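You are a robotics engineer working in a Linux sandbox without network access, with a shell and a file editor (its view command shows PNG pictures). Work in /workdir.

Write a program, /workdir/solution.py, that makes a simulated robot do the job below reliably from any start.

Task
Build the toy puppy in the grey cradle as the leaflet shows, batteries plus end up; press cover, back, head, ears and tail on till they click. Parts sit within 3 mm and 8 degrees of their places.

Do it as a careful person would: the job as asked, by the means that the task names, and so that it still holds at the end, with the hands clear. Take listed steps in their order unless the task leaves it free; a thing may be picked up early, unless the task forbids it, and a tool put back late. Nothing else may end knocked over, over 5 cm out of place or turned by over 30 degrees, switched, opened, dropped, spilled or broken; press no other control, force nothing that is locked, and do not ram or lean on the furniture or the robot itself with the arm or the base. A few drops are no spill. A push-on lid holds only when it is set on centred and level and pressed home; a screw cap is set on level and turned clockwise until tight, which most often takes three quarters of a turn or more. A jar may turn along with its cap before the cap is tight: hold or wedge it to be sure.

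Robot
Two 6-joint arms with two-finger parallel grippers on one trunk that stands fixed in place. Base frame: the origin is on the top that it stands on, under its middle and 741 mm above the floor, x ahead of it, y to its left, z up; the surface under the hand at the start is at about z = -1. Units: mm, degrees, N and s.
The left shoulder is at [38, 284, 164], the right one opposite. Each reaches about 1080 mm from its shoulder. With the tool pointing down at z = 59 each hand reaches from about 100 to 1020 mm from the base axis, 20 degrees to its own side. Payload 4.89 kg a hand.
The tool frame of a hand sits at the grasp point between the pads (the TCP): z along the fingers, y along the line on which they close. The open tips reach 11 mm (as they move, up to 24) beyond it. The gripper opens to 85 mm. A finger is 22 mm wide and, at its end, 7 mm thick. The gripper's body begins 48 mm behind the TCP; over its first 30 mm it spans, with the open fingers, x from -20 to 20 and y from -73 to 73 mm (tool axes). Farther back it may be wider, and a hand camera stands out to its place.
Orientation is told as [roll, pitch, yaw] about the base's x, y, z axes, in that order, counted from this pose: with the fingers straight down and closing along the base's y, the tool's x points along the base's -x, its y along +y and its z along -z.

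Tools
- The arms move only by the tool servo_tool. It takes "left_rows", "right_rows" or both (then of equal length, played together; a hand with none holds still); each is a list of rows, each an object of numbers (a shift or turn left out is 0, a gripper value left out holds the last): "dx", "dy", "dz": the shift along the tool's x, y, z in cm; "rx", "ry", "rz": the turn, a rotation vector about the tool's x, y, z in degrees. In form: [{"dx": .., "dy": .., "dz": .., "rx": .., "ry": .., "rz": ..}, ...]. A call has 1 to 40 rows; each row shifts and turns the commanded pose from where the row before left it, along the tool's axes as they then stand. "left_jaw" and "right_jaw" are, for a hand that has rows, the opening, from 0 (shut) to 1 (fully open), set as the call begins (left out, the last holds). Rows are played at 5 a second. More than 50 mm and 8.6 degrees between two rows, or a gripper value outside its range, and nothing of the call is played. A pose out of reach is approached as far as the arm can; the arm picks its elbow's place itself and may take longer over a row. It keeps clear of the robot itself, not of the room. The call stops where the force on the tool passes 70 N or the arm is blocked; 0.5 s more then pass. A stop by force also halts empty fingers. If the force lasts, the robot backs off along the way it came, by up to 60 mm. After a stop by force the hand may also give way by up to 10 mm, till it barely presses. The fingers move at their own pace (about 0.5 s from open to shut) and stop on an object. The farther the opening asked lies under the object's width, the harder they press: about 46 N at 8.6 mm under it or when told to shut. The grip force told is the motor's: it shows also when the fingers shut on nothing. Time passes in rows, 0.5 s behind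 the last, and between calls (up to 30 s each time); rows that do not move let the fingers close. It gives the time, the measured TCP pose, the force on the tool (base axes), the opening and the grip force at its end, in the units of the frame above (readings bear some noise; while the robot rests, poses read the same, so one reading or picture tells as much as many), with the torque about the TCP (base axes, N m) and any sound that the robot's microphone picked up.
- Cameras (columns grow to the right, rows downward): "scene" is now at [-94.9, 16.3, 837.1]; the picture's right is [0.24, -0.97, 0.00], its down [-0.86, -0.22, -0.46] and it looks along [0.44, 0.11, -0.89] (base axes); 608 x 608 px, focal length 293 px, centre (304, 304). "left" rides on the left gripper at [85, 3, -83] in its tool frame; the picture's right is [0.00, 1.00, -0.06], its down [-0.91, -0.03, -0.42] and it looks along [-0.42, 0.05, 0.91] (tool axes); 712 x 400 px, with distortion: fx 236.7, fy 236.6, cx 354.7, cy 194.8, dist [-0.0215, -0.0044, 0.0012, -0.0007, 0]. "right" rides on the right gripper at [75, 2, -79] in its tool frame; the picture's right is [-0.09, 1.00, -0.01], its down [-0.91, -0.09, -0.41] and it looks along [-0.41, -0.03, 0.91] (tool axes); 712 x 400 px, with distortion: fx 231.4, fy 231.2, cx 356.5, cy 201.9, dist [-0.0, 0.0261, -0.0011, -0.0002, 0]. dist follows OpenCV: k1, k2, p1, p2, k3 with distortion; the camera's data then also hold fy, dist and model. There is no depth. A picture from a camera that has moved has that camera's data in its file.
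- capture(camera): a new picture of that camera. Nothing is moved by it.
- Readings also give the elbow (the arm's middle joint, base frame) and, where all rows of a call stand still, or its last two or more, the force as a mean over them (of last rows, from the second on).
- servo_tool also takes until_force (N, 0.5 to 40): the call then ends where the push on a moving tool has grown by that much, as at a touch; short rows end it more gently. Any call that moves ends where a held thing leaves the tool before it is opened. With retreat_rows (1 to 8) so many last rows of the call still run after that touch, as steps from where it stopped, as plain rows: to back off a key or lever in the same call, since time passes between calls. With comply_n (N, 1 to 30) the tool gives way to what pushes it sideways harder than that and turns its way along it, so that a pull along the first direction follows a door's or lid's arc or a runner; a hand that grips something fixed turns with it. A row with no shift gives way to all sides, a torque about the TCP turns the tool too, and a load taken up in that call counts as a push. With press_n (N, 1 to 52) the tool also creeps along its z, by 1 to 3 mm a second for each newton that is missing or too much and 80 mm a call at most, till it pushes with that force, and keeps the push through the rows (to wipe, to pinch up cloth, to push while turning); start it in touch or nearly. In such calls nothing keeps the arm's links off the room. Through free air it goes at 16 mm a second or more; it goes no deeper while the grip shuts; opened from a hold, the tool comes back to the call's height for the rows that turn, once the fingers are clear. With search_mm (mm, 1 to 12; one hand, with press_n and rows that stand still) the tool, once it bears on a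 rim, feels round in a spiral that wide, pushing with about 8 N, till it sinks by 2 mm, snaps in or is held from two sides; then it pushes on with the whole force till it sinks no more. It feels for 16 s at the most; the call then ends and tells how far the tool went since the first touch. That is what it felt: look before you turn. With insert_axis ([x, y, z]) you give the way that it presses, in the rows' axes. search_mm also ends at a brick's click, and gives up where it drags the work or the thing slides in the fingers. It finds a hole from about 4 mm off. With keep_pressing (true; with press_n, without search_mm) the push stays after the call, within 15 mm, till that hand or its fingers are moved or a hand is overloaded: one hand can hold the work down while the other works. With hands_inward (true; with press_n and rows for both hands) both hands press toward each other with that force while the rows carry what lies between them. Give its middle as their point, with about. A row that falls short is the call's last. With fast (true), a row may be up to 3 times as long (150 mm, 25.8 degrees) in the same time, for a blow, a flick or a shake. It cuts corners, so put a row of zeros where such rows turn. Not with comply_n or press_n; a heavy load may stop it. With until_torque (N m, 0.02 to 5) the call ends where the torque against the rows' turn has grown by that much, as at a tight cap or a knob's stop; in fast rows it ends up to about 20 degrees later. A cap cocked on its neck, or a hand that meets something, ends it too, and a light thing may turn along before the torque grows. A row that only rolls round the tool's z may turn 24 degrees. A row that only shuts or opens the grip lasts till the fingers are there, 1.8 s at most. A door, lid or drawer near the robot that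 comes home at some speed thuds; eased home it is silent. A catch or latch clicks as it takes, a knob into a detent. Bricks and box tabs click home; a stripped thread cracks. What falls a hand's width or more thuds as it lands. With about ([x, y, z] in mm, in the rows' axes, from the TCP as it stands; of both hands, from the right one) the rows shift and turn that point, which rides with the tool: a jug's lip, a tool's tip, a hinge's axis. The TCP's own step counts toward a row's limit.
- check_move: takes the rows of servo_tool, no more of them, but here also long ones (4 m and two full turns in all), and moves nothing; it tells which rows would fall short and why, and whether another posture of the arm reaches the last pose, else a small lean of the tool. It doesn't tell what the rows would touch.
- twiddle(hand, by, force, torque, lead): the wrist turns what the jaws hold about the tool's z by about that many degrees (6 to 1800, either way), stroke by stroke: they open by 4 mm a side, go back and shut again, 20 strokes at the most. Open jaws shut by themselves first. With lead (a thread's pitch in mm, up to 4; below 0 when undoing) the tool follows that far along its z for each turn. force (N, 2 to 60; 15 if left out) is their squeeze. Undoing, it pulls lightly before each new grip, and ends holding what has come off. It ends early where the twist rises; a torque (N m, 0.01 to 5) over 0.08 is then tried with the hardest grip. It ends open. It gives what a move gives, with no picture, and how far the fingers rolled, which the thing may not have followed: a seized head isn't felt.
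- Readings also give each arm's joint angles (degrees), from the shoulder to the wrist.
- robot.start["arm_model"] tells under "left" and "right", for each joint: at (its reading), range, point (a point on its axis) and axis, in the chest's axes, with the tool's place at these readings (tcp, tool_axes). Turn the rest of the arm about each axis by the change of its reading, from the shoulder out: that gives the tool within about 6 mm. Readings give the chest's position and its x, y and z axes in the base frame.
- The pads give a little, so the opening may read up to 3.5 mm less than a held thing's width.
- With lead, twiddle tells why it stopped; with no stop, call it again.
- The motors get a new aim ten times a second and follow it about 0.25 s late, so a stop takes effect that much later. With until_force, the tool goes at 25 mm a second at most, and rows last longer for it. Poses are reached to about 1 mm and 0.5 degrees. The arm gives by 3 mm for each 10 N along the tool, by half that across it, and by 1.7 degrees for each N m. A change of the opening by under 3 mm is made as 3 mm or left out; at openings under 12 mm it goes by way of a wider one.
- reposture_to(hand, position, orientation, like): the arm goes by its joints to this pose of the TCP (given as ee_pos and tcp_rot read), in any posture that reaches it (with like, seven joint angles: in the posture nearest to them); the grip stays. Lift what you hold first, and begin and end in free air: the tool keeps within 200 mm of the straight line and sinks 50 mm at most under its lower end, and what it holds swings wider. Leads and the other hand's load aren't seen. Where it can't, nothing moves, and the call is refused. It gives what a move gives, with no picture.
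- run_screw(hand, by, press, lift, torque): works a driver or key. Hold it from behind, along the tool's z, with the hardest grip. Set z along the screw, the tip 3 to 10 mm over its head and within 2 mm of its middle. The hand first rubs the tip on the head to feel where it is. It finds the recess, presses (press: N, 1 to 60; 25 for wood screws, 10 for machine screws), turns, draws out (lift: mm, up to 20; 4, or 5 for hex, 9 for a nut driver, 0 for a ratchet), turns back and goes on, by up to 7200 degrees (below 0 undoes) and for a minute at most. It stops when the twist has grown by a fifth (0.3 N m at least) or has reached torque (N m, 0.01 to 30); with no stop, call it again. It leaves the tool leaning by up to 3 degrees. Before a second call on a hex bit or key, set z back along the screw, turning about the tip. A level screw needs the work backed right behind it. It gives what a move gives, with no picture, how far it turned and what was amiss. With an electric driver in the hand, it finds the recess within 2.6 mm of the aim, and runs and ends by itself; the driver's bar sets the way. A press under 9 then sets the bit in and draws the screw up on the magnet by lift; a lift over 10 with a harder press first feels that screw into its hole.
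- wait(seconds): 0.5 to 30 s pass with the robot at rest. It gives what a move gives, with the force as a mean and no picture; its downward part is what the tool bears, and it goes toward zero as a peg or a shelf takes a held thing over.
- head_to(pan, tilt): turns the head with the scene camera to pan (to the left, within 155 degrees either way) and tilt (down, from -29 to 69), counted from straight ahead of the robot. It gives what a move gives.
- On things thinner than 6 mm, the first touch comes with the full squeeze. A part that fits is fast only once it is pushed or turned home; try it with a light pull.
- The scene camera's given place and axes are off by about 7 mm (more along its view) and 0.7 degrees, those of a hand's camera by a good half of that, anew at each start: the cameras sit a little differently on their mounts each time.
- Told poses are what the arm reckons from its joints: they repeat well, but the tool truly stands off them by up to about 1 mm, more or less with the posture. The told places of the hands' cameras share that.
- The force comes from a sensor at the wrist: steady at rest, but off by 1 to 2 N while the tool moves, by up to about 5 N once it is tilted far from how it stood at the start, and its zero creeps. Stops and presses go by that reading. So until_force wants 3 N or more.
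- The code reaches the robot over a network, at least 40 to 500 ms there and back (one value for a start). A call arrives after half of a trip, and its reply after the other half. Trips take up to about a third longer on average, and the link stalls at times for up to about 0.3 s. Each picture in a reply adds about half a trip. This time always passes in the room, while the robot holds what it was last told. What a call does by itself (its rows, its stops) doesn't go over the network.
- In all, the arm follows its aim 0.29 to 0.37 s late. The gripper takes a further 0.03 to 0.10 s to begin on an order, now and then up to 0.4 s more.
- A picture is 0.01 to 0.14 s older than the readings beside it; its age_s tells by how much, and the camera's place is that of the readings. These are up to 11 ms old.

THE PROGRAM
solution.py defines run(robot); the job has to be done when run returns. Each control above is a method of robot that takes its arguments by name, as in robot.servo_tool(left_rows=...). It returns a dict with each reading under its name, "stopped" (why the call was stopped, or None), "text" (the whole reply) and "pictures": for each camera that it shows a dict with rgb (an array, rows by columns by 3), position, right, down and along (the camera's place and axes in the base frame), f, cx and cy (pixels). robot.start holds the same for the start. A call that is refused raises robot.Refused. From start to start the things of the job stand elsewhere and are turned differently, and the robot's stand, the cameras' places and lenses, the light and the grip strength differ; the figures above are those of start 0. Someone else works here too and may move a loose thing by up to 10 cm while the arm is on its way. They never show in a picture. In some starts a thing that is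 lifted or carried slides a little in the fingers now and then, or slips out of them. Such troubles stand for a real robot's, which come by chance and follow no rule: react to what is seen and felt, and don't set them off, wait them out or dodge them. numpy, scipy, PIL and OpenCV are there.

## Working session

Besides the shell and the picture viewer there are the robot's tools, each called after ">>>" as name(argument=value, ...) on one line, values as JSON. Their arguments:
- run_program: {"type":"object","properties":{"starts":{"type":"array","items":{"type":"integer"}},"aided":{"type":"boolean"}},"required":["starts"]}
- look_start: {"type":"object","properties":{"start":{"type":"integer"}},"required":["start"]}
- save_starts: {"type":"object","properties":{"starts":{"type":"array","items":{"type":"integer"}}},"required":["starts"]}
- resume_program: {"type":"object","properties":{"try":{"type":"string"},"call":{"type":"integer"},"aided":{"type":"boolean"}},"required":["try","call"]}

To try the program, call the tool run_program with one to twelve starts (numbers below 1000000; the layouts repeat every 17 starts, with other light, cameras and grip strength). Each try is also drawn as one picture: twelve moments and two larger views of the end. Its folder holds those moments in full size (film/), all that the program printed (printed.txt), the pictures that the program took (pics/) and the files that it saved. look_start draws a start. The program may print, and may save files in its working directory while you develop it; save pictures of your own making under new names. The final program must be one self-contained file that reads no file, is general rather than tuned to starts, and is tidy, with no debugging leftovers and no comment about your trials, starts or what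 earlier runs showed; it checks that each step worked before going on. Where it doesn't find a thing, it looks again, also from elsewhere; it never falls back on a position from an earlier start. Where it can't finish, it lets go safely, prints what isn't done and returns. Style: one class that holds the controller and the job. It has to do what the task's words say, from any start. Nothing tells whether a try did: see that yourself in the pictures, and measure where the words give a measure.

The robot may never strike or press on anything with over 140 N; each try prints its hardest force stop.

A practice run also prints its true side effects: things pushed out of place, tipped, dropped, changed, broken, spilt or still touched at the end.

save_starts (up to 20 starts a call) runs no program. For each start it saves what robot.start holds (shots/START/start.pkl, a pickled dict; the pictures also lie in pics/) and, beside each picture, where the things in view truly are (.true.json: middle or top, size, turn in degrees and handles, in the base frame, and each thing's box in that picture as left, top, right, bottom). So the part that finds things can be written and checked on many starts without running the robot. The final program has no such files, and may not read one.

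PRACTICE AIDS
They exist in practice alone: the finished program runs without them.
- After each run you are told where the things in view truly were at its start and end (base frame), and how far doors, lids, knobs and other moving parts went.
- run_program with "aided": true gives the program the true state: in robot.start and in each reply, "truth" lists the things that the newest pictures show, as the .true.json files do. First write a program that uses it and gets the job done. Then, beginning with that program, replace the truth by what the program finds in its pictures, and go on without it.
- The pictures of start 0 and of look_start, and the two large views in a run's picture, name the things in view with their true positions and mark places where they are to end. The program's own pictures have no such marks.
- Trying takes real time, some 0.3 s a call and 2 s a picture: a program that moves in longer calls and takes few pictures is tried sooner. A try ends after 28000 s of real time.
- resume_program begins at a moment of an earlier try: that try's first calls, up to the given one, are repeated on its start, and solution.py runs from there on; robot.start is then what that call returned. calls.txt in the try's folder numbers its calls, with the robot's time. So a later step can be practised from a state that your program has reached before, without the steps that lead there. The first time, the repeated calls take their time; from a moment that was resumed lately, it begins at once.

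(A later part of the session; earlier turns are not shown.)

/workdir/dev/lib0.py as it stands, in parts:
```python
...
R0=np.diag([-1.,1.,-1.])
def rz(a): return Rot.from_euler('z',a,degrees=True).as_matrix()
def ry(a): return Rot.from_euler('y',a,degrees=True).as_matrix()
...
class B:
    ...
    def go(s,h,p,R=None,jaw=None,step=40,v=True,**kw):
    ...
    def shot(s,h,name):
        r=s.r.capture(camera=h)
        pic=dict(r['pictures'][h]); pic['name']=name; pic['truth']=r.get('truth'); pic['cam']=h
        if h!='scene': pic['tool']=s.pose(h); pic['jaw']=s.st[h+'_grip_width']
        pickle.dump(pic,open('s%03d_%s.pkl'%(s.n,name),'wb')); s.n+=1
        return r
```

>>> run_program(starts=[0], aided=true)

```text
start 0: the program ran to its end; ended at 25 s after 24 calls; force stops 0; side effects: none; picture: runs/003_start0/film.png
truly, at the start (base frame, mm): belly shell middle [232.0, 371.0, 23.0], turned -77.0 degrees; tested gearbox middle [334.0, 317.0, 41.0], turned 20.0 degrees; green battery middle [435.0, -95.0, 27.0], turned 139.0 degrees; green battery middle [464.0, -125.0, 27.0], turned -83.0 degrees; left leg middle [285.0, -132.0, 40.0], turned 111.0 degrees; left leg middle [295.0, -203.0, 40.0], turned 118.0 degrees; right leg middle [348.0, -90.0, 40.0], turned 12.0 degrees; right leg middle [363.0, -178.0, 40.0], turned -113.0 degrees; red collar middle [442.0, -252.0, 8.0], turned 98.0 degrees; battery cover middle [432.0, -200.0, 13.0], turned 13.0 degrees; back shell middle [394.0, 412.0, 44.0], turned 112.0 degrees; puppy head middle [289.0, 448.0, 28.0], turned -28.0 degrees; brown ear middle [286.0, -241.0, 18.0], turned -28.0 degrees; brown ear middle [331.0, -273.0, 18.0], turned -121.0 degrees; puppy tail middle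 [377.0, -268.0, 26.0], turned 137.0 degrees; puppy leaflet middle [636.0, 19.0, 127.0], turned -92.0 degrees
truly, at the end (base frame, mm): belly shell middle [232.0, 371.0, 23.0], turned -77.0 degrees; tested gearbox middle [334.0, 317.0, 41.0], turned 20.0 degrees; green battery middle [435.0, -95.0, 27.0], turned 139.0 degrees; green battery middle [464.0, -125.0, 27.0], turned -83.0 degrees; left leg middle [285.0, -132.0, 40.0], turned 111.0 degrees; left leg middle [295.0, -203.0, 40.0], turned 118.0 degrees; right leg middle [348.0, -90.0, 40.0], turned 12.0 degrees; right leg middle [363.0, -178.0, 40.0], turned -113.0 degrees; red collar middle [442.0, -252.0, 8.0], turned 98.0 degrees; battery cover middle [432.0, -200.0, 13.0], turned 13.0 degrees; back shell middle [394.0, 412.0, 44.0], turned 112.0 degrees; puppy head middle [289.0, 448.0, 28.0], turned -28.0 degrees; brown ear middle [286.0, -241.0, 18.0], turned -28.0 degrees; brown ear middle [331.0, -273.0, 18.0], turned -121.0 degrees; puppy tail middle [377.0, -268.0, 26.0], turned 137.0 degrees; puppy leaflet middle [636.0, 19.0, 127.0], turned -92.0 degrees
t_tcp_rot: [0.0, -35.2, 0.2]
left_contact_force: [1.7, 0.5, 0.0]
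left_wrist_torque: [-0.11, 0.22, -0.03]
left_grip_width: 85.3
left_grasp_force: 0.0
left_joint angles: [32.8, -10.8, 0.0, 116.3, 136.1, 108.3, 28.0]
left_elbow: [-10.9, 457.0, 581.0]
right_ee_pos: [529.2, -360.7, 332.3]
right_tcp_rot: [0.1, -0.2, 0.0]
right_contact_force: [0.4, -0.2, -0.3]
right_wrist_torque: [0.03, 0.05, 0.01]
right_grip_width: 85.3
right_grasp_force: 0.0
right_joint angles: [-9.3, -5.2, 0.0, 97.2, 92.1, 89.9, -9.4]
right_elbow: [22.9, -406.9, 587.0]
left joints allow a turn about the tool's z of: [200.0, -140.0]
chest position: [0.1, 0.1, 164.0]
chest axes: [[1.0, 0.0, 0.0], [0.0, 1.0, 0.0], [0.0, 0.0, 1.0]]
head pan, tilt: [14.1, 62.8]
taken
dict_keys(['stopped', 'text', 'taken', 'truth', 'pictures'])
go left [634.7 120.  215. ] err [ 0.2 -1.  -0.9] [ 0.1  0.3 -0.2] F [2.1, 0.3, -0.1] w 85.3 stop None [] [19.9, 14.1, 0.0, 109.7, 156.9, 101.1, 16.3] t 4.2
go left [634.7  20.  215. ] err [-0.6 -0.2  0.4] [ 0.1 -0.2 -0. ] F [1.6, 0.3, -0.7] w 85.3 stop None [] [29.5, 21.1, 0.0, 99.5, 152.1, 106.6, 24.8] t 6.1
go left [634.7 -80.  215. ] err [-0.2 -0.3 -0.2] [ 0.2 -0.1  0.1] F [1.8, 0.6, -0.4] w 85.3 stop None [] [37.4, 29.5, 0.0, 86.2, 144.8, 110.6, 32.0] t 7.8
go left [591.2 120.  140. ] err [ 0.3  0.4 -0.8] [-0.2  0.2 -0.2] F [2.0, 0.6, -0.3] w 85.3 stop None [] [21.5, 17.0, 0.0, 120.0, 170.0, 101.8, 17.9] t 10.1
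go left [591.2  20.  140. ] err [-0.2 -0.3 -0.3] [-0.2 -0.1  0.2] F [1.7, 1.0, 0.0] w 85.3 stop None [] [31.8, 23.7, 0.0, 109.2, 163.8, 107.6, 27.1] t 12.0
go left [591.2 -80.  140. ] err [ 0.6 -0.8  0.2] [ 0.2  0.1 -0.1] F [1.7, 0.5, -0.4] w 85.3 stop None [] [39.7, 31.4, 0.0, 95.5, 155.1, 111.6, 34.2] t 13.9
go left [550.6 120.   70. ] err [-0.5  0.6 -0.4] [-0.2 -0.1  0.1] F [2.0, 0.1, -0.3] w 85.3 stop None [] [23.5, 22.9, 0.0, 127.8, 183.5, 103.2, 19.8] t 16.2
go left [550.6  20.   70. ] err [ 0.3 -0.6  0.1] [0.2 0.1 0.1] F [1.5, 0.4, -0.5] w 85.3 stop None [] [34.2, 28.4, 0.0, 116.0, 174.3, 108.9, 29.1] t 17.9
go left [550.6 -80.   70. ] err [-0.5  0.2 -0.2] [ 0.2  0.1 -0.1] F [1.7, 0.6, -0.4] w 85.3 stop None [] [42.2, 35.0, 0.0, 102.7, 165.0, 112.7, 36.5] t 19.8
go left [450. 100. 230.] err [-0.3  0.8 -1.2] [-0.4 -0.4 -0. ] F [0.8, -0.1, 0.8] w 85.3 stop None [] [23.8, 1.3, 0.0, 106.3, 108.1, 89.8, 23.8] t 22.3
go left [350.  90. 130.] err [-0.4  1.1  1.2] [0.  0.2 0. ] F [0.2, 0.2, 0.2] w 85.3 stop None [] [30.8, -1.3, 0.0, 124.7, 123.2, 89.9, 30.8] t 23.9
```

```bash
cd /workdir; ls -R runs/003_start0 | head -70; head -c 3000 runs/003_start0/printed.txt; cat runs/003_start0/calls.txt | cut -c1-200
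cat > dev/mont.py <<'EOF'
import sys,pickle,cv2,numpy as np,glob,argparse
ap=argparse.ArgumentParser(); ap.add_argument('f',nargs='+'); ap.add_argument('-s',type=float,default=1); ap.add_argument('-c',type=int,default=2); ap.add_argument('-r',action='store_true'); ap.add_argument('-o',default='v/a.png'); ap.add_argument('-b',default=None); ap.add_argument('-g',type=float,default=1)
a=ap.parse_args(); ims=[]
for f in a.f:
    im=pickle.load(open(f,'rb'))['rgb'][...,::-1] if f.endswith('pkl') else cv2.imread(f)
    if a.b: x0,y0,x1,y1=map(int,a.b.split(',')); im=im[y0:y1,x0:x1]
    if a.r: im=im[::-1,::-1]
    im=(255*(im/255.)**a.g).astype(np.uint8)
    im=cv2.resize(im,None,fx=a.s,fy=a.s,interpolation=cv2.INTER_CUBIC if a.s>1 else cv2.INTER_AREA)
    cv2.putText(im,f.split('/')[-1][:-4],(3,14),0,.5,(0,255,255),1); ims.append(im)
while len(ims)%a.c: ims.append(ims[0]*0)
cv2.imwrite(a.o,np.vstack([np.hstack(ims[i:i+a.c]) for i in range(0,len(ims),a.c)]))
EOF
python3 dev/mont.py runs/003_start0/s00[1-9]*.pkl -r -c 3 -s 0.9
```

```text
runs/003_start0:
calls.txt
film
film.png
pics
printed.txt
s000_leaf.pkl
s001_leaf.pkl
s002_leaf.pkl
s003_leaf.pkl
s004_leaf.pkl
s005_leaf.pkl
s006_leaf.pkl
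s007_leaf.pkl
s008_leaf.pkl
s009_leaf.pkl
s010_cradle.pkl
s011_scene.pkl
solution.py

runs/003_start0/film:
00_0s.png
01_6s.png
02_6s.png
03_12s.png
04_12s.png
05_18s.png
06_18s.png
07_24s.png
08_24s.png
09_24s.png
10_24s.png
11_25s.png

runs/003_start0/pics:
000_left.json
000_left.png
000_right.json
000_right.png
000_scene.json
000_scene.png
002_left.json
002_left.png
004_left.json
004_left.png
007_left.json
007_left.png
009_left.json
009_left.png
011_left.json
011_left.png
014_left.json
014_left.png
016_left.json
016_left.png
018_left.json
018_left.png
021_left.json
021_left.png
023_left.json
023_left.png
027_left.json
027_left.png
028_scene.json
028_scene.png
/workdir/runs/003_start0 2
[{'name': 'belly shell', 'centre': [232.0, 371.0, 23.0], 'size': [164.0, 56.0, 40.0], 'yaw': -77.0, 'tilt': 0, 'foot_top_z': [3.0, 43.0]}, {'name': 'tested gearbox', 'centre': [334.0, 317.0, 41.0], 'size': [39.0, 105.0, 76.0], 'yaw': 20.0, 'tilt': 0, 'foot_top_z': [3.0, 79.0]}, {'name': 'green battery', 'centre': [435.0, -95.0, 27.0], 'size': [14.0, 14.0, 49.0], 'yaw': 139.0, 'tilt': 0, 'foot_top_z': [3.0, 52.0]}, {'name': 'green battery', 'centre': [464.0, -125.0, 27.0], 'size': [14.0, 14.0, 49.0], 'yaw': -83.0, 'tilt': 0, 'foot_top_z': [3.0, 52.0]}, {'name': 'left leg', 'centre': [285.0, -132.0, 40.0], 'size': [36.0, 23.0, 74.0], 'yaw': 111.0, 'tilt': 0, 'foot_top_z': [3.0, 78.0]}, {'name': 'left leg', 'centre': [295.0, -203.0, 40.0], 'size': [36.0, 23.0, 74.0], 'yaw': 118.0, 'tilt': 0, 'foot_top_z': [3.0, 78.0]}, {'name': 'right leg', 'centre': [348.0, -90.0, 40.0], 'size': [36.0, 23.0, 74.0], 'yaw': 12.0, 'tilt': 0, 'foot_top_z': [3.0, 78.0]}, {'name': 'right leg', 'centre': [363.0, -178.0, 40.0], 'size': [36.0, 23.0, 74.0], 'yaw': -113.0, 'tilt': 0, 'foot_top_z': [3.0, 78.0]}, {'name':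 'red collar', 'centre': [442.0, -252.0, 8.0], 'size': [33.0, 31.0, 10.0], 'yaw': 98.0, 'tilt': 0, 'foot_top_z': [3.0, 13.0]}, {'name': 'battery cover', 'centre': [432.0, -200.0, 13.0], 'size': [22.0, 39.0, 19.0], 'yaw': 13.0, 'tilt': 0, 'foot_top_z': [3.0, 22.0]}, {'name': 'back shell', 'centre': [394.0, 412.0, 44.0], 'size': [164.0, 56.0, 81.0], 'yaw': 112.0, 'tilt': 0, 'foot_top_z': [3.0, 84.0]}, {'name': 'puppy head', 'centre': [289.0, 448.0, 28.0], 'size': [75.0, 52.0, 50.0], 'yaw': -28.0, 'tilt': 0, 'foot_top_z': [3.0, 53.0]}, {'name': 'brown ear', 'centre': [286.0, -241.0, 18.0], 'size': [13.0, 20.0, 29.0], 'yaw': -28.0, 'tilt': 0, 'foot_top_z': [3.0, 32.0]}, {'name': 'brown ear', 'centre': [331.0, -273.0, 18.0], 'size': [13.0, 20.0, 29.0], 'yaw': -121.0, 'tilt': 0, 'foot_top_z': [3.0, 32.0]}, {'name': 'puppy tail', 'centre': [377.0, -268.0, 26.0], 'size': [25.0, 18.0, 45.0], 'yaw': 137.0, 'tilt': 0, 'foot_top_z': [3.0, 49.0]}, {'name': 'puppy leaflet', 'centre': [636.0, 19.0, 127.0], 'size': [404.0, 185.0, 255.0], 'yaw': -92.0, 'tilt': 0, 'foot_top_z': [-1.0, 255.0]}]
go left [450. 100. 330.] err [-0.1  0.2 -0.1] [ 0.  -0.2  0.2] F [1.7, 0.5, 0.0] w 85.3 stop None [] [32.8, -10.8, 0.0, 116.3, 136.1, 108.3, 28.0] t 1.7
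time: 1.7
left_ee_pos: [449.9, 100.2, 329.9]
left_tcp_rot: [0.0, -35.2, 0.2]
left_contact_force: [1.7, 0.5, 0.0]
left_wrist_torque: [-0.11, 0.22, -0.03]
left_grip_width: 85.3
left_grasp_force: 0.0
left_joint angles: [32.8, -10.8, 0.0, 116.3, 136.1, 108.3, 28.0]
left_elbow: [-10.9, 457.0, 581.0]
right_ee_pos: [529.2, -360.7, 332.3]
right_tcp_rot: [0.1, -0.2, 0.0]
right_contact_force: [0.4, -0.2, -0.3]
right_wrist_torque: [0.03, 0.05, 0.01]
right_grip_width: 85.3
right_grasp_force: 0.0
right_joint angles: [-9.3, -5.2, 0.0, 97.2, 92.1, 89.9, -9.4]
right_elbow: [22.9, -406.9, 587.0]
left joints allow a turn about the1 1.7 s servo_tool
2 1.9 s capture
3 4.2 s servo_tool
4 4.4 s capture
5 6.1 s servo_tool
6 6.3 s capture
7 7.8 s servo_tool
8 8.0 s capture
9 10.1 s servo_tool
10 10.3 s capture
11 12.0 s servo_tool
12 12.2 s capture
13 13.9 s servo_tool
14 14.1 s capture
15 16.2 s servo_tool
16 16.4 s capture
17 17.9 s servo_tool
18 18.1 s capture
19 19.8 s servo_tool
20 20.0 s capture
21 22.3 s servo_tool
22 23.9 s servo_tool
23 24.1 s capture
24 24.4 s capture
```

View /workdir/v/a.png

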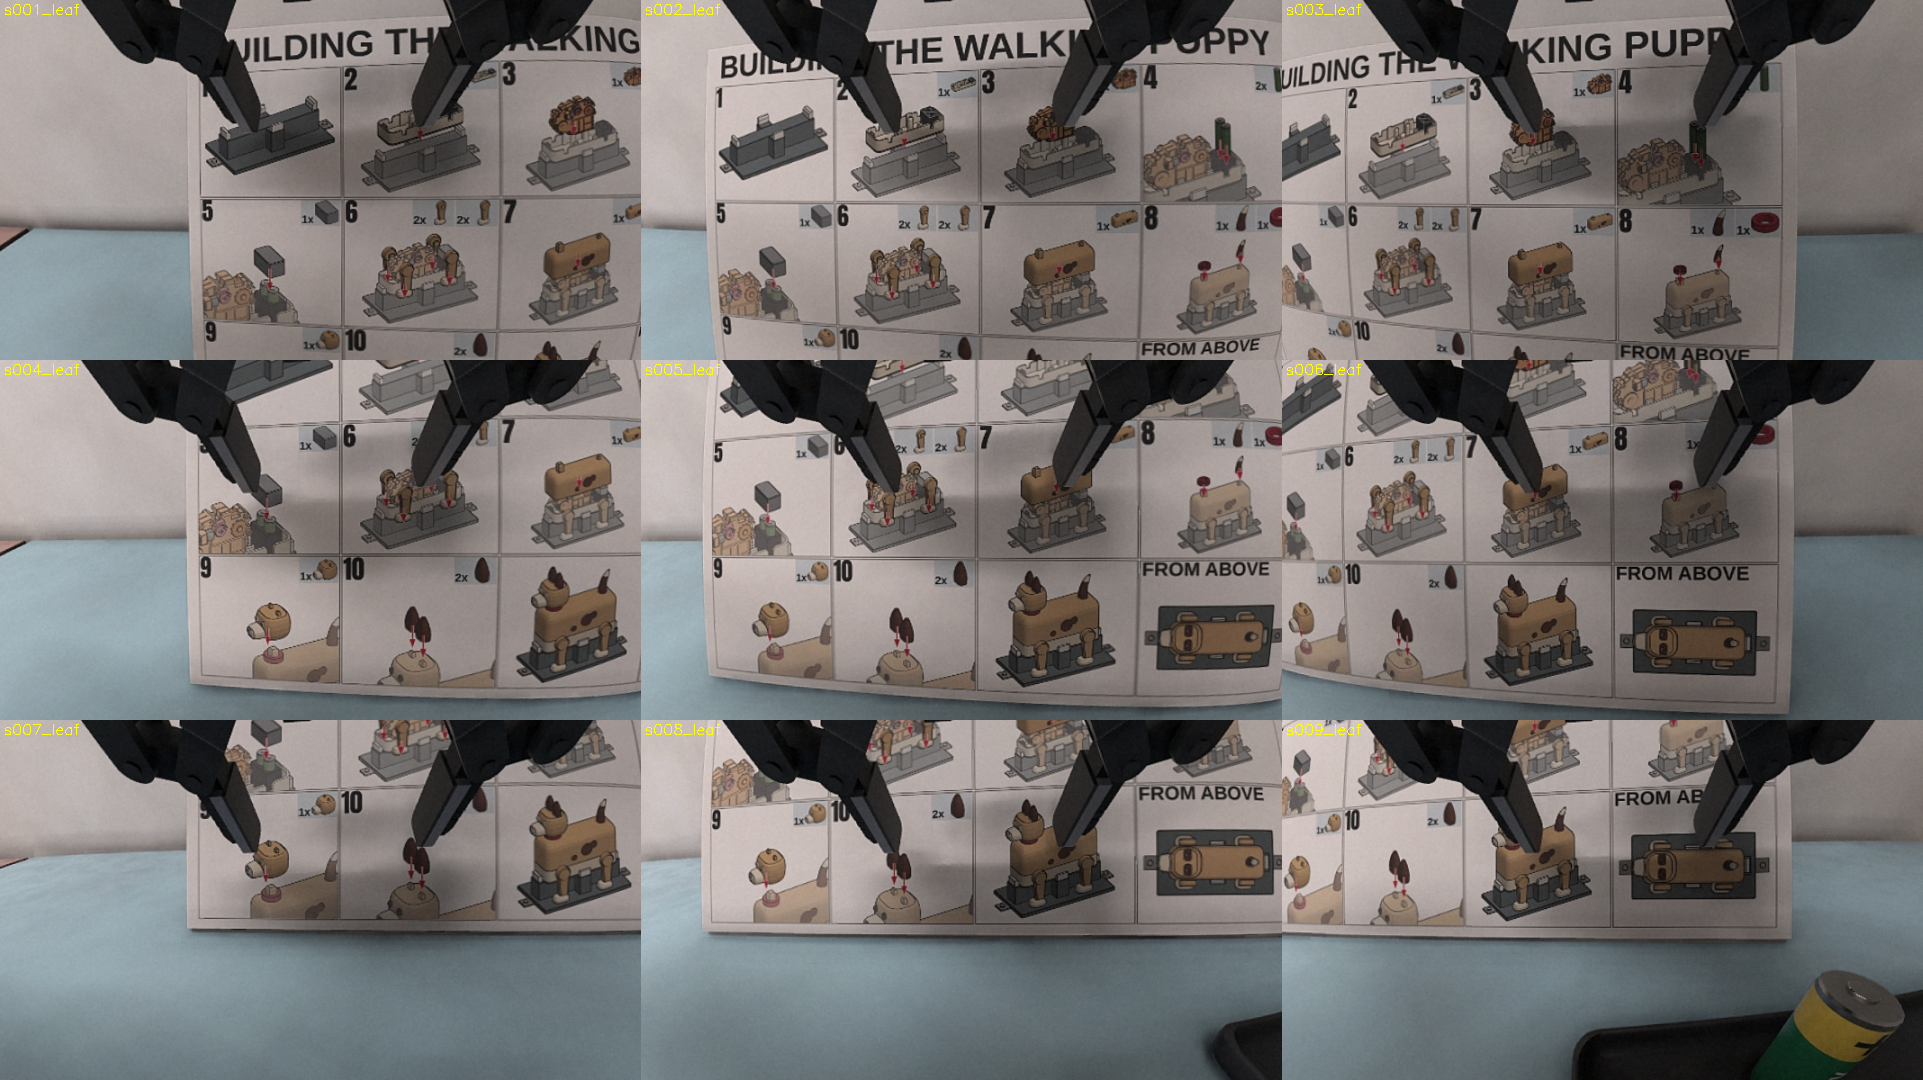

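```bash
cd /workdir; python3 -c "
import pickle,cv2,numpy as np
def g(n,cx,cy,w=90,h=80):
    im=pickle.load(open(f'runs/003_start0/s00{n}_leaf.pkl','rb'))['rgb'][::-1,::-1,::-1]
    cx=int((cx%641)/0.9); cy=int((cy%360)/0.9)
    im=cv2.copyMakeBorder(im,100,100,100,100,0)[cy-h+100:cy+h+100,cx-w+100:cx+w+100]
    im=np.clip(255*(im/170.)**0.8,0,255).astype(np.uint8)
    return cv2.resize(im,None,fx=2.7,fy=2.7,interpolation=cv2.INTER_LANCZOS4)
P=[g(2,775,140),g(3,1410,140),g(1,575,130),g(2,1210,135),g(1,270,260),g(1,420,260),g(2,1058,270),g(3,1700,270),g(5,780,615),g(4,420,620),g(5,1058,620),g(6,1695,630)]
cv2.imwrite('v/a.png',np.vstack([np.hstack(P[i:i+4]) for i in (0,4,8)]))
"
```

```text
(no output)
```

View /workdir/v/a.png

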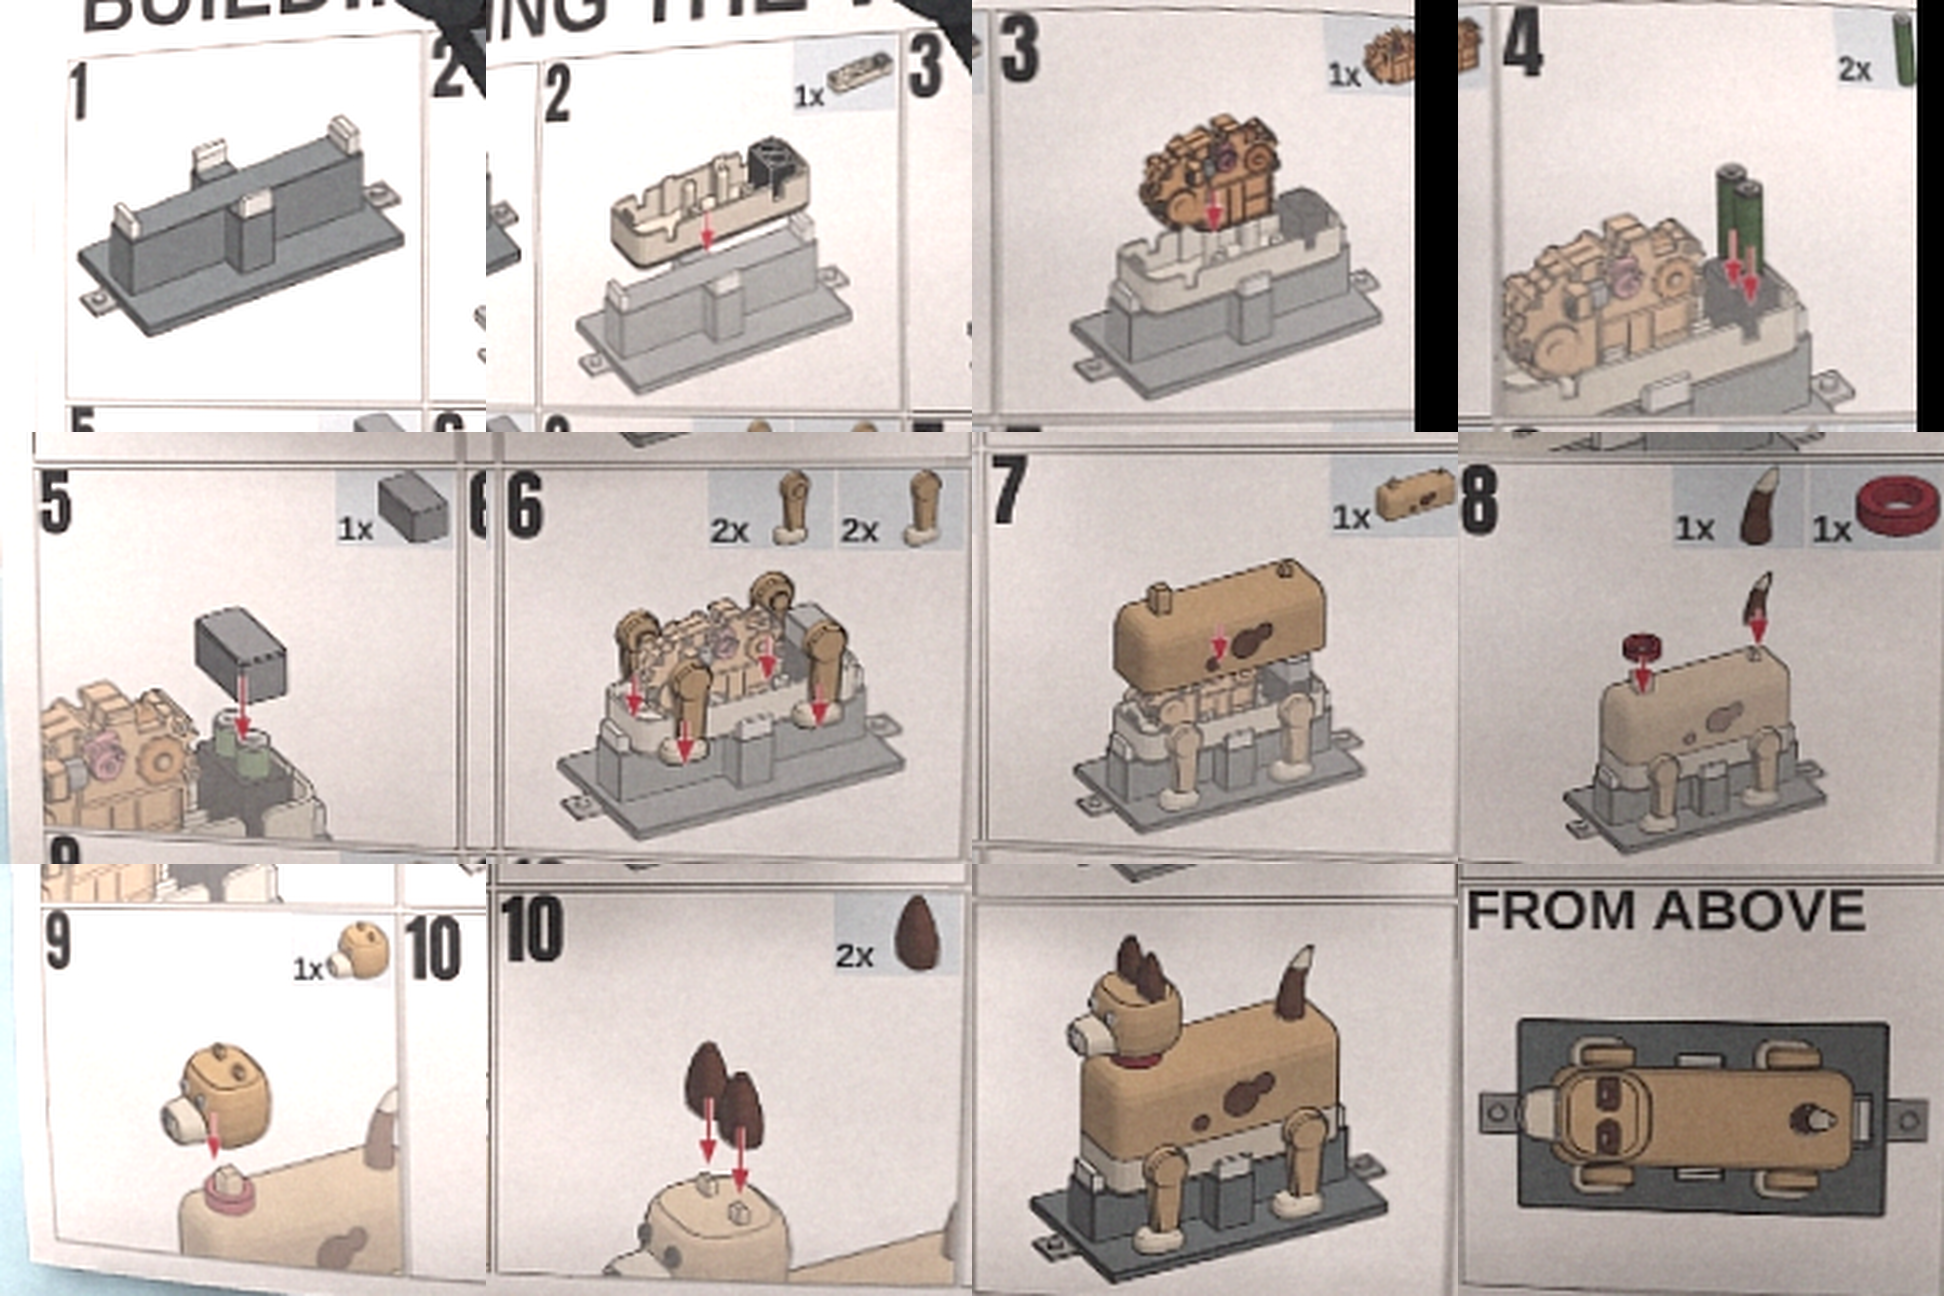

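View /workdir/runs/003_start0/film.png

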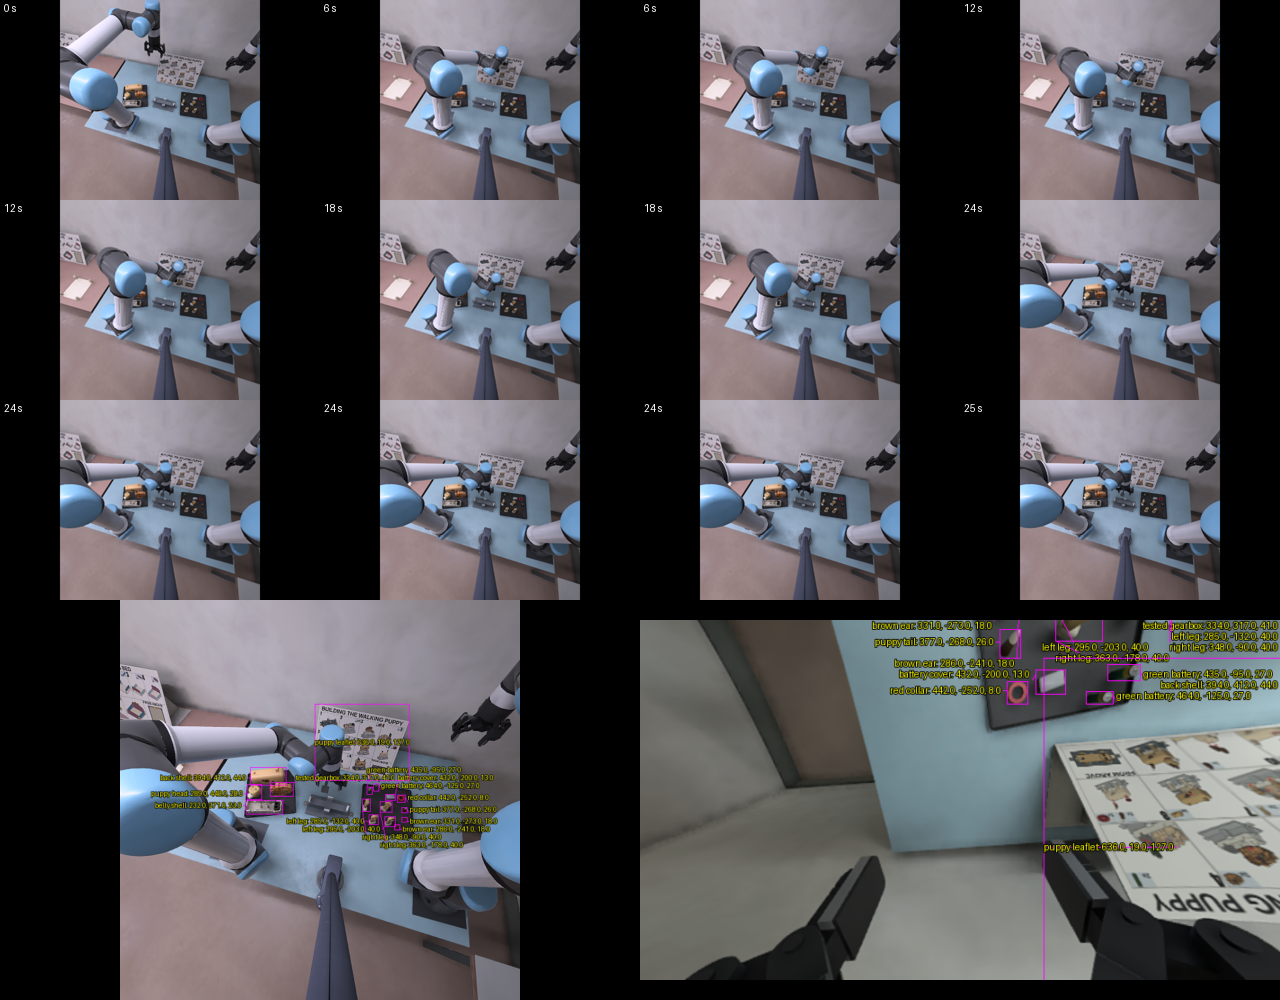

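```bash
cd /workdir; python3 dev/mont.py runs/003_start0/s010*.pkl -c 1 -s 2 -o v/b.png; python3 -c "
import pickle
for n in ['s010_cradle','s011_scene']:
  p=pickle.load(open(f'runs/003_start0/{n}.pkl','rb')); print([t['name'] for t in p['truth']]); print({k:v for k,v in p.items() if k not in('rgb','truth')})"
```

```text
['belly shell', 'tested gearbox', 'green battery', 'green battery', 'left leg', 'left leg', 'right leg', 'right leg', 'red collar', 'battery cover', 'back shell', 'puppy head', 'brown ear', 'brown ear', 'puppy tail', 'puppy leaflet']
{'position': array([263.1,  93. , 213.7]), 'right': array([0.0012, 0.9982, 0.0592]), 'down': array([ 0.9093, -0.0257,  0.4153]), 'along': array([ 0.4161,  0.0533, -0.9078]), 'f': 236.7, 'cx': 354.7, 'cy': 194.8, 'fy': 236.6, 'dist': array([-0.0215, -0.0044,  0.0012, -0.0007,  0.    ]), 'model': 'radial', 'age_s': 0.029, 'name': 'cradle', 'cam': 'left', 'tool': (array([349.6,  91.1, 131.2]), array([[-0.99999391,  0.        , -0.00349065],
       [ 0.        ,  1.        ,  0.        ],
       [ 0.00349065,  0.        , -0.99999391]])), 'jaw': 85.3}
['belly shell', 'tested gearbox', 'green battery', 'green battery', 'left leg', 'left leg', 'right leg', 'right leg', 'red collar', 'battery cover', 'back shell', 'puppy head', 'brown ear', 'brown ear', 'puppy tail', 'puppy leaflet']
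{'position': array([-94.9,  16.3, 837.1]), 'right': array([ 0.2437, -0.9698,  0.    ]), 'down': array([-0.8625, -0.2168, -0.4572]), 'along': array([ 0.4435,  0.1114, -0.8893]), 'f': 293.2, 'cx': 304.0, 'cy': 304.0, 'age_s': 0.024, 'name': 'scene', 'cam': 'scene'}
```

View /workdir/v/b.png

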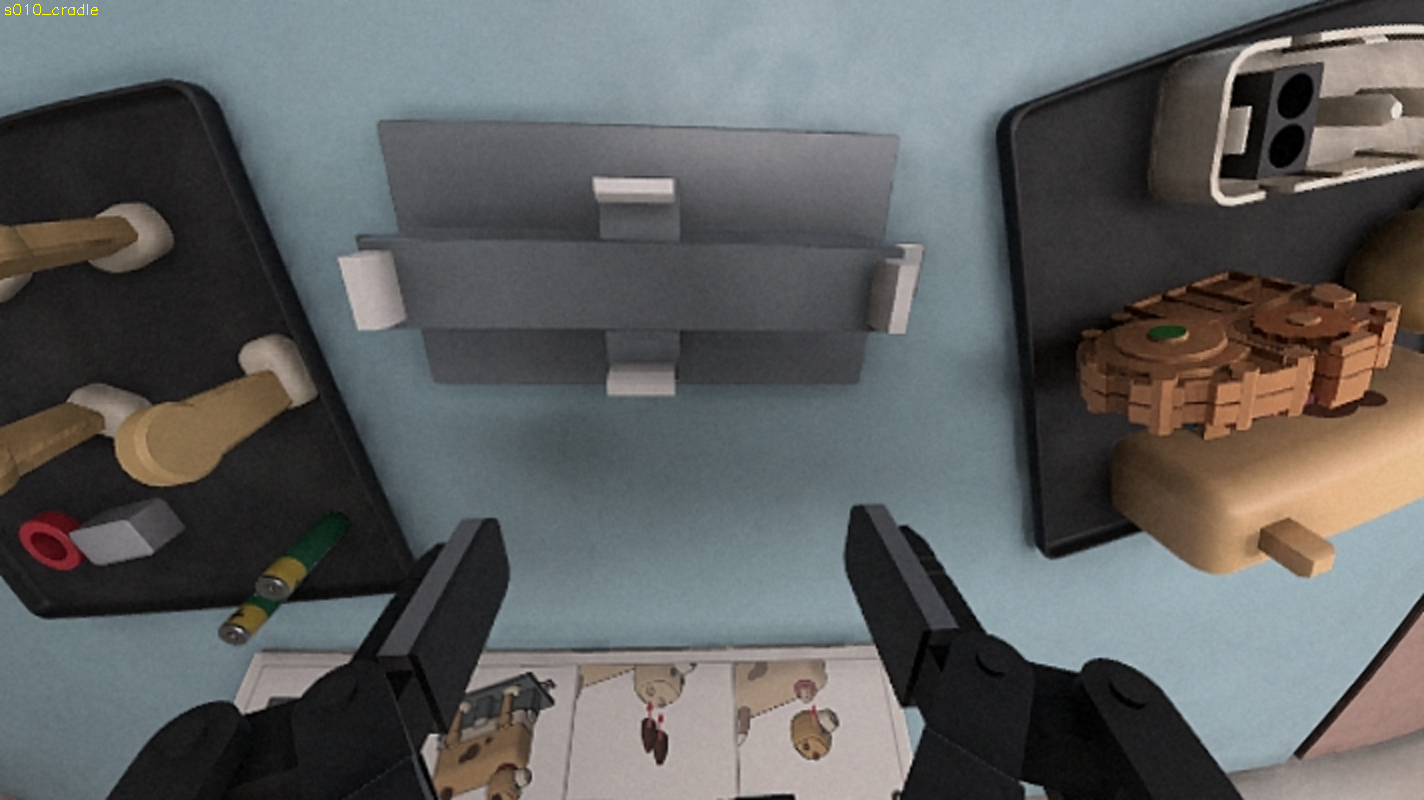

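```bash
cd /workdir; cat >> dev/lib0.py <<'EOF'
    def jaw(s,h,w):
        s.st=s.r.servo_tool(**{h+'_rows':[{'dx':0}]*4,h+'_jaw':w/85}); print('jaw',w,s.st[h+'_grip_width'],s.st[h+'_grasp_force'],s.st[h+'_contact_force'])
    def camT(s,h):
        st=s.r.start; p=np.array(st[h+'_ee_pos']); R=Rot.from_euler('xyz',st[h+'_tcp_rot'],degrees=True).as_matrix()@R0
        c=st['pictures'][h]
        return R.T@(c['position']-p), R.T@np.c_[c['right'],c['down'],c['along']]
def ext(w): return 11+np.sqrt(57.15**2-(w/2-6)**2)-43.97
EOF
cat dev/lib0.py > solution.py; cat >> solution.py <<'EOF'
def run(robot):
    b=B(robot)
    T=robot.start['truth']
    def find(n,i=0): return [t for t in T if t['name']==n][i]
    C=np.array([400,0,330.])
    jobs={'left':[('belly shell',0,0,15,80,170,0),('tested gearbox',0,90,45,65,150,0),('back shell',0,0,30,80,170,0),('puppy head',0,0,18,75,140,-11)],
          'right':[('green battery',1,0,36,35,90,0),('left leg',0,0,58,45,110,0),('right leg',1,0,58,45,110,0),('red collar',0,0,5,50,80,0),('battery cover',0,90,10,40,80,0),('brown ear',0,90,14,30,75,0),('puppy tail',0,0,15,35,80,0)]}
    for h,o in (('left','right'),('right','left')):
        sg=1 if o=='right' else -1
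        az=sg*50
        b.go(h,[350,sg*350,330],R0)
        b.go(o,[330,-sg*200,330],rz(az-sg*90)@R0)
        Rv=rz(az)@ry(-105)@rz(-sg*140)@R0
        b.go(o,[330,-sg*200,330],rz(az)@rz(-sg*140)@R0)
        b.go(o,[370,-sg*120,300],Rv)
        r=b.shot(o,'empty'); cp=r['pictures'][o]['position']; al=r['pictures'][o]['along']; dn=r['pictures'][o]['down']
        print(cp,al,dn)
        for name,i,dy,tip,op,dist,off in jobs[h]:
            t=find(name,i); c=np.array(t['centre'])+rz(t['yaw'])@[off,0,0]; yaw=(t['yaw']+dy+90)%180-90
            R=rz(yaw)@R0
            b.go(h,[c[0],c[1],220],R,jaw=op)
            w=min(t['size'][:2])
            z=tip+ext(w)
            b.go(h,[c[0],c[1],z+70],R)
            b.shot(h,name.replace(' ','')+'_above')
            b.go(h,[c[0],c[1],z],R,step=10,until_force=8)
            b.shot(h,name.replace(' ','')+'_at')
            b.jaw(h,0)
            b.go(h,[c[0],c[1],220],R)
            b.shot(h,name.replace(' ','')+'_held')
            d=z-c[2]
            tgt=cp+al*dist-dn*dist*0.25
            far=tgt+al*80
            base=-sg*40
            b.go(h,[far[0],far[1]+sg*100,far[2]+d],rz(base)@R0)
            for k,(yw,tilt) in enumerate([(0,0),(45,0),(90,0),(135,0),(90,40),(90,75),(45,55),(0,55),(0,0)]):
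                Rh=rz(az)@ry(tilt)@rz(-az)@rz(base-sg*yw)@R0
                tg=tgt+al*(60 if (w>35 and 'head' not in name and yw in (0,45,135)) else 0)
                b.go(h,tg-Rh[:,2]*d,Rh)
                if k<8: b.shot(o,name.replace(' ','')+'_%d_%d'%(yw,tilt))
            b.go(h,[far[0],far[1]+sg*100,far[2]+d],rz(base)@R0)
            b.go(h,[c[0],c[1],220],R)
            b.go(h,[c[0],c[1],z+10],R,step=25)
            b.go(h,[c[0],c[1],z-1],R,step=3,until_force=4)
            b.jaw(h,op)
            b.go(h,[c[0],c[1],220],R)
        b.go(o,[330,-sg*200,330],rz(az)@rz(-sg*140)@R0)
        b.go(o,[350,-sg*350,330],R0)
EOF
```

```text
(no output)
```

>>> run_program(starts=[0], aided=true)

```text
start 0: the program ran to its end; ended at 561 s after 367 calls; force stops 2, the hardest at 99 N; side effects: none; picture: runs/004_start0/film.png
truly, at the start (base frame, mm): belly shell middle [232.0, 371.0, 23.0], turned -77.0 degrees; tested gearbox middle [334.0, 317.0, 41.0], turned 20.0 degrees; green battery middle [435.0, -95.0, 27.0], turned 139.0 degrees; green battery middle [464.0, -125.0, 27.0], turned -83.0 degrees; left leg middle [285.0, -132.0, 40.0], turned 111.0 degrees; left leg middle [295.0, -203.0, 40.0], turned 118.0 degrees; right leg middle [348.0, -90.0, 40.0], turned 12.0 degrees; right leg middle [363.0, -178.0, 40.0], turned -113.0 degrees; red collar middle [442.0, -252.0, 8.0], turned 98.0 degrees; battery cover middle [432.0, -200.0, 13.0], turned 13.0 degrees; back shell middle [394.0, 412.0, 44.0], turned 112.0 degrees; puppy head middle [289.0, 448.0, 28.0], turned -28.0 degrees; brown ear middle [286.0, -241.0, 18.0], turned -28.0 degrees; brown ear middle [331.0, -273.0, 18.0], turned -121.0 degrees; puppy tail middle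 [377.0, -268.0, 26.0], turned 137.0 degrees; puppy leaflet middle [636.0, 19.0, 127.0], turned -92.0 degrees
truly, at the end (base frame, mm): belly shell middle [232.0, 371.0, 23.0], turned -77.0 degrees; tested gearbox middle [332.0, 349.0, 43.0], turned 23.0 degrees; green battery middle [435.0, -95.0, 27.0], turned 139.0 degrees; green battery middle [465.0, -125.0, 27.0], turned -83.0 degrees; left leg middle [287.0, -132.0, 40.0], turned 111.0 degrees; left leg middle [295.0, -203.0, 40.0], turned 118.0 degrees; right leg middle [348.0, -90.0, 40.0], turned 12.0 degrees; right leg middle [365.0, -180.0, 40.0], turned -113.0 degrees; red collar middle [442.0, -251.0, 8.0], turned 98.0 degrees; battery cover middle [432.0, -200.0, 13.0], turned 13.0 degrees; back shell middle [389.0, 409.0, 44.0], turned 116.0 degrees; puppy head middle [289.0, 450.0, 28.0], turned -28.0 degrees; brown ear middle [286.0, -242.0, 18.0], turned -28.0 degrees; brown ear middle [331.0, -273.0, 18.0], turned -121.0 degrees; puppy tail middle [376.0, -268.0, 26.0], turned 147.0 degrees; limb tray middle [365.0, -190.0, 6.0], turned -85.0 degrees
 0.5] [0.  0.3 0.1] F [0.2, -0.2, 0.1] w 14.8 stop None [] [49.6, 10.8, 0.0, 74.4, 85.1, 89.8, -35.6] t 526.8
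go right [326.4 101.6 370.8] err [ 0.6  0.3 -0.1] [-0.  -0.1 -0.1] F [-0.4, -0.7, -0.4] w 14.8 stop None [] [49.7, 10.8, 0.0, 74.6, 85.5, 90.1, -80.1] t 529.1
go right [326.4 101.6 370.8] err [-0.   0.3  0.1] [-0.  -0.2  0.1] F [-0.2, -0.6, 0.5] w 14.8 stop None [] [49.8, 10.7, 0.0, 74.7, 85.6, 90.1, -125.3] t 531.4
go right [331.8  95.2 367.8] err [-0.7 -1.2  0.5] [ 0.3  0.1 -0. ] F [1.4, 0.5, -0.6] w 14.8 stop None [] [32.4, 4.6, 0.0, 88.9, 87.2, 50.1, -100.0] t 534.0
go right [334.6  91.9 361.1] err [ 0.4  0.9 -0.2] [-0.3  0.2 -0. ] F [1.3, 1.7, -0.6] w 14.8 stop None [] [23.8, 9.8, 0.0, 93.0, 56.7, 22.1, -137.9] t 536.1
go right [333.3  93.4 365.3] err [ 0.2  0.1 -0.8] [-0.1 -0.   0.1] F [1.3, 1.4, -0.4] w 14.8 stop None [] [27.7, 5.3, 0.0, 92.6, 80.9, 36.9, -66.0] t 538.6
go right [333.3  93.4 365.3] err [ 0.4 -0.2  0.1] [ 0.1 -0.1 -0.2] F [1.7, 1.0, -0.8] w 14.8 stop None [] [27.6, 5.1, 0.0, 92.8, 81.3, 36.8, -20.5] t 540.9
go right [326.4 101.6 370.8] err [-0.  -0.6  0.3] [0.2 0.1 0.1] F [0.4, 0.0, -0.2] w 14.8 stop None [] [49.6, 10.6, 0.0, 74.8, 85.4, 89.8, 9.5] t 543.4
go right [378.6 -32.5 320.7] err [ 0.4  0.1 -0.2] [ 0.1 -0.2  0.2] F [-0.3, 0.8, -1.1] w 14.8 stop None [] [35.1, -1.1, 0.0, 95.0, 94.1, 90.0, -5.1] t 545.0
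go right [ 377. -268.  220.] err [-0.7 -0.1  0.7] [ 0.  -0.1 -0.2] F [0.0, -0.4, -0.2] w 14.8 stop None [] [3.2, -21.6, 0.0, 125.9, 104.4, 90.0, 46.4] t 548.0
go right [ 377.  -268.    49.1] err [-0.8 -0.2 -0. ] [ 0.  -0.1 -0.1] F [0.2, -0.4, -0.7] w 14.8 stop None [] [3.2, -4.4, 0.0, 143.6, 139.4, 90.0, 46.3] t 550.1
go right [ 377.  -268.    38.1] err [0.5 0.1 3.9] [-0.2  0.4  0.4] F [0.4, -0.4, 0.3] w 14.8 stop stopped in row 4 (right hand): the force on the tool changed by as much as was asked; the commanded pose now lies on the row's line, as far along as the tool got [] [3.3, -2.8, 0.0, 143.6, 140.4, 90.1, 45.9] t 551.8
jaw 35 35.6 0.1 [0.1, 0.0, 0.2]
go right [ 377. -268.  220.] err [-1.6 -0.2 -0.2] [ 0.  -0.1 -0.1] F [0.2, -0.7, -0.7] w 35.6 stop None [] [3.2, -21.7, 0.0, 126.1, 104.5, 90.0, 46.3] t 555.3
go left [330. 200. 330.] err [-0.7  0.2  0.9] [-0.1  0.  -0.2] F [-0.1, 0.3, 0.6] w 75.2 stop None [] [16.5, -23.7, 0.0, 110.9, 87.2, 89.9, 106.2] t 558.0
go left [350. 350. 330.] err [-0.2  0.4 -0.7] [ 0.  -0.2  0.2] F [-0.2, -0.1, 1.1] w 75.2 stop None [] [-13.3, -31.8, 0.0, 115.1, 83.5, 89.9, -13.1] t 561.1
```

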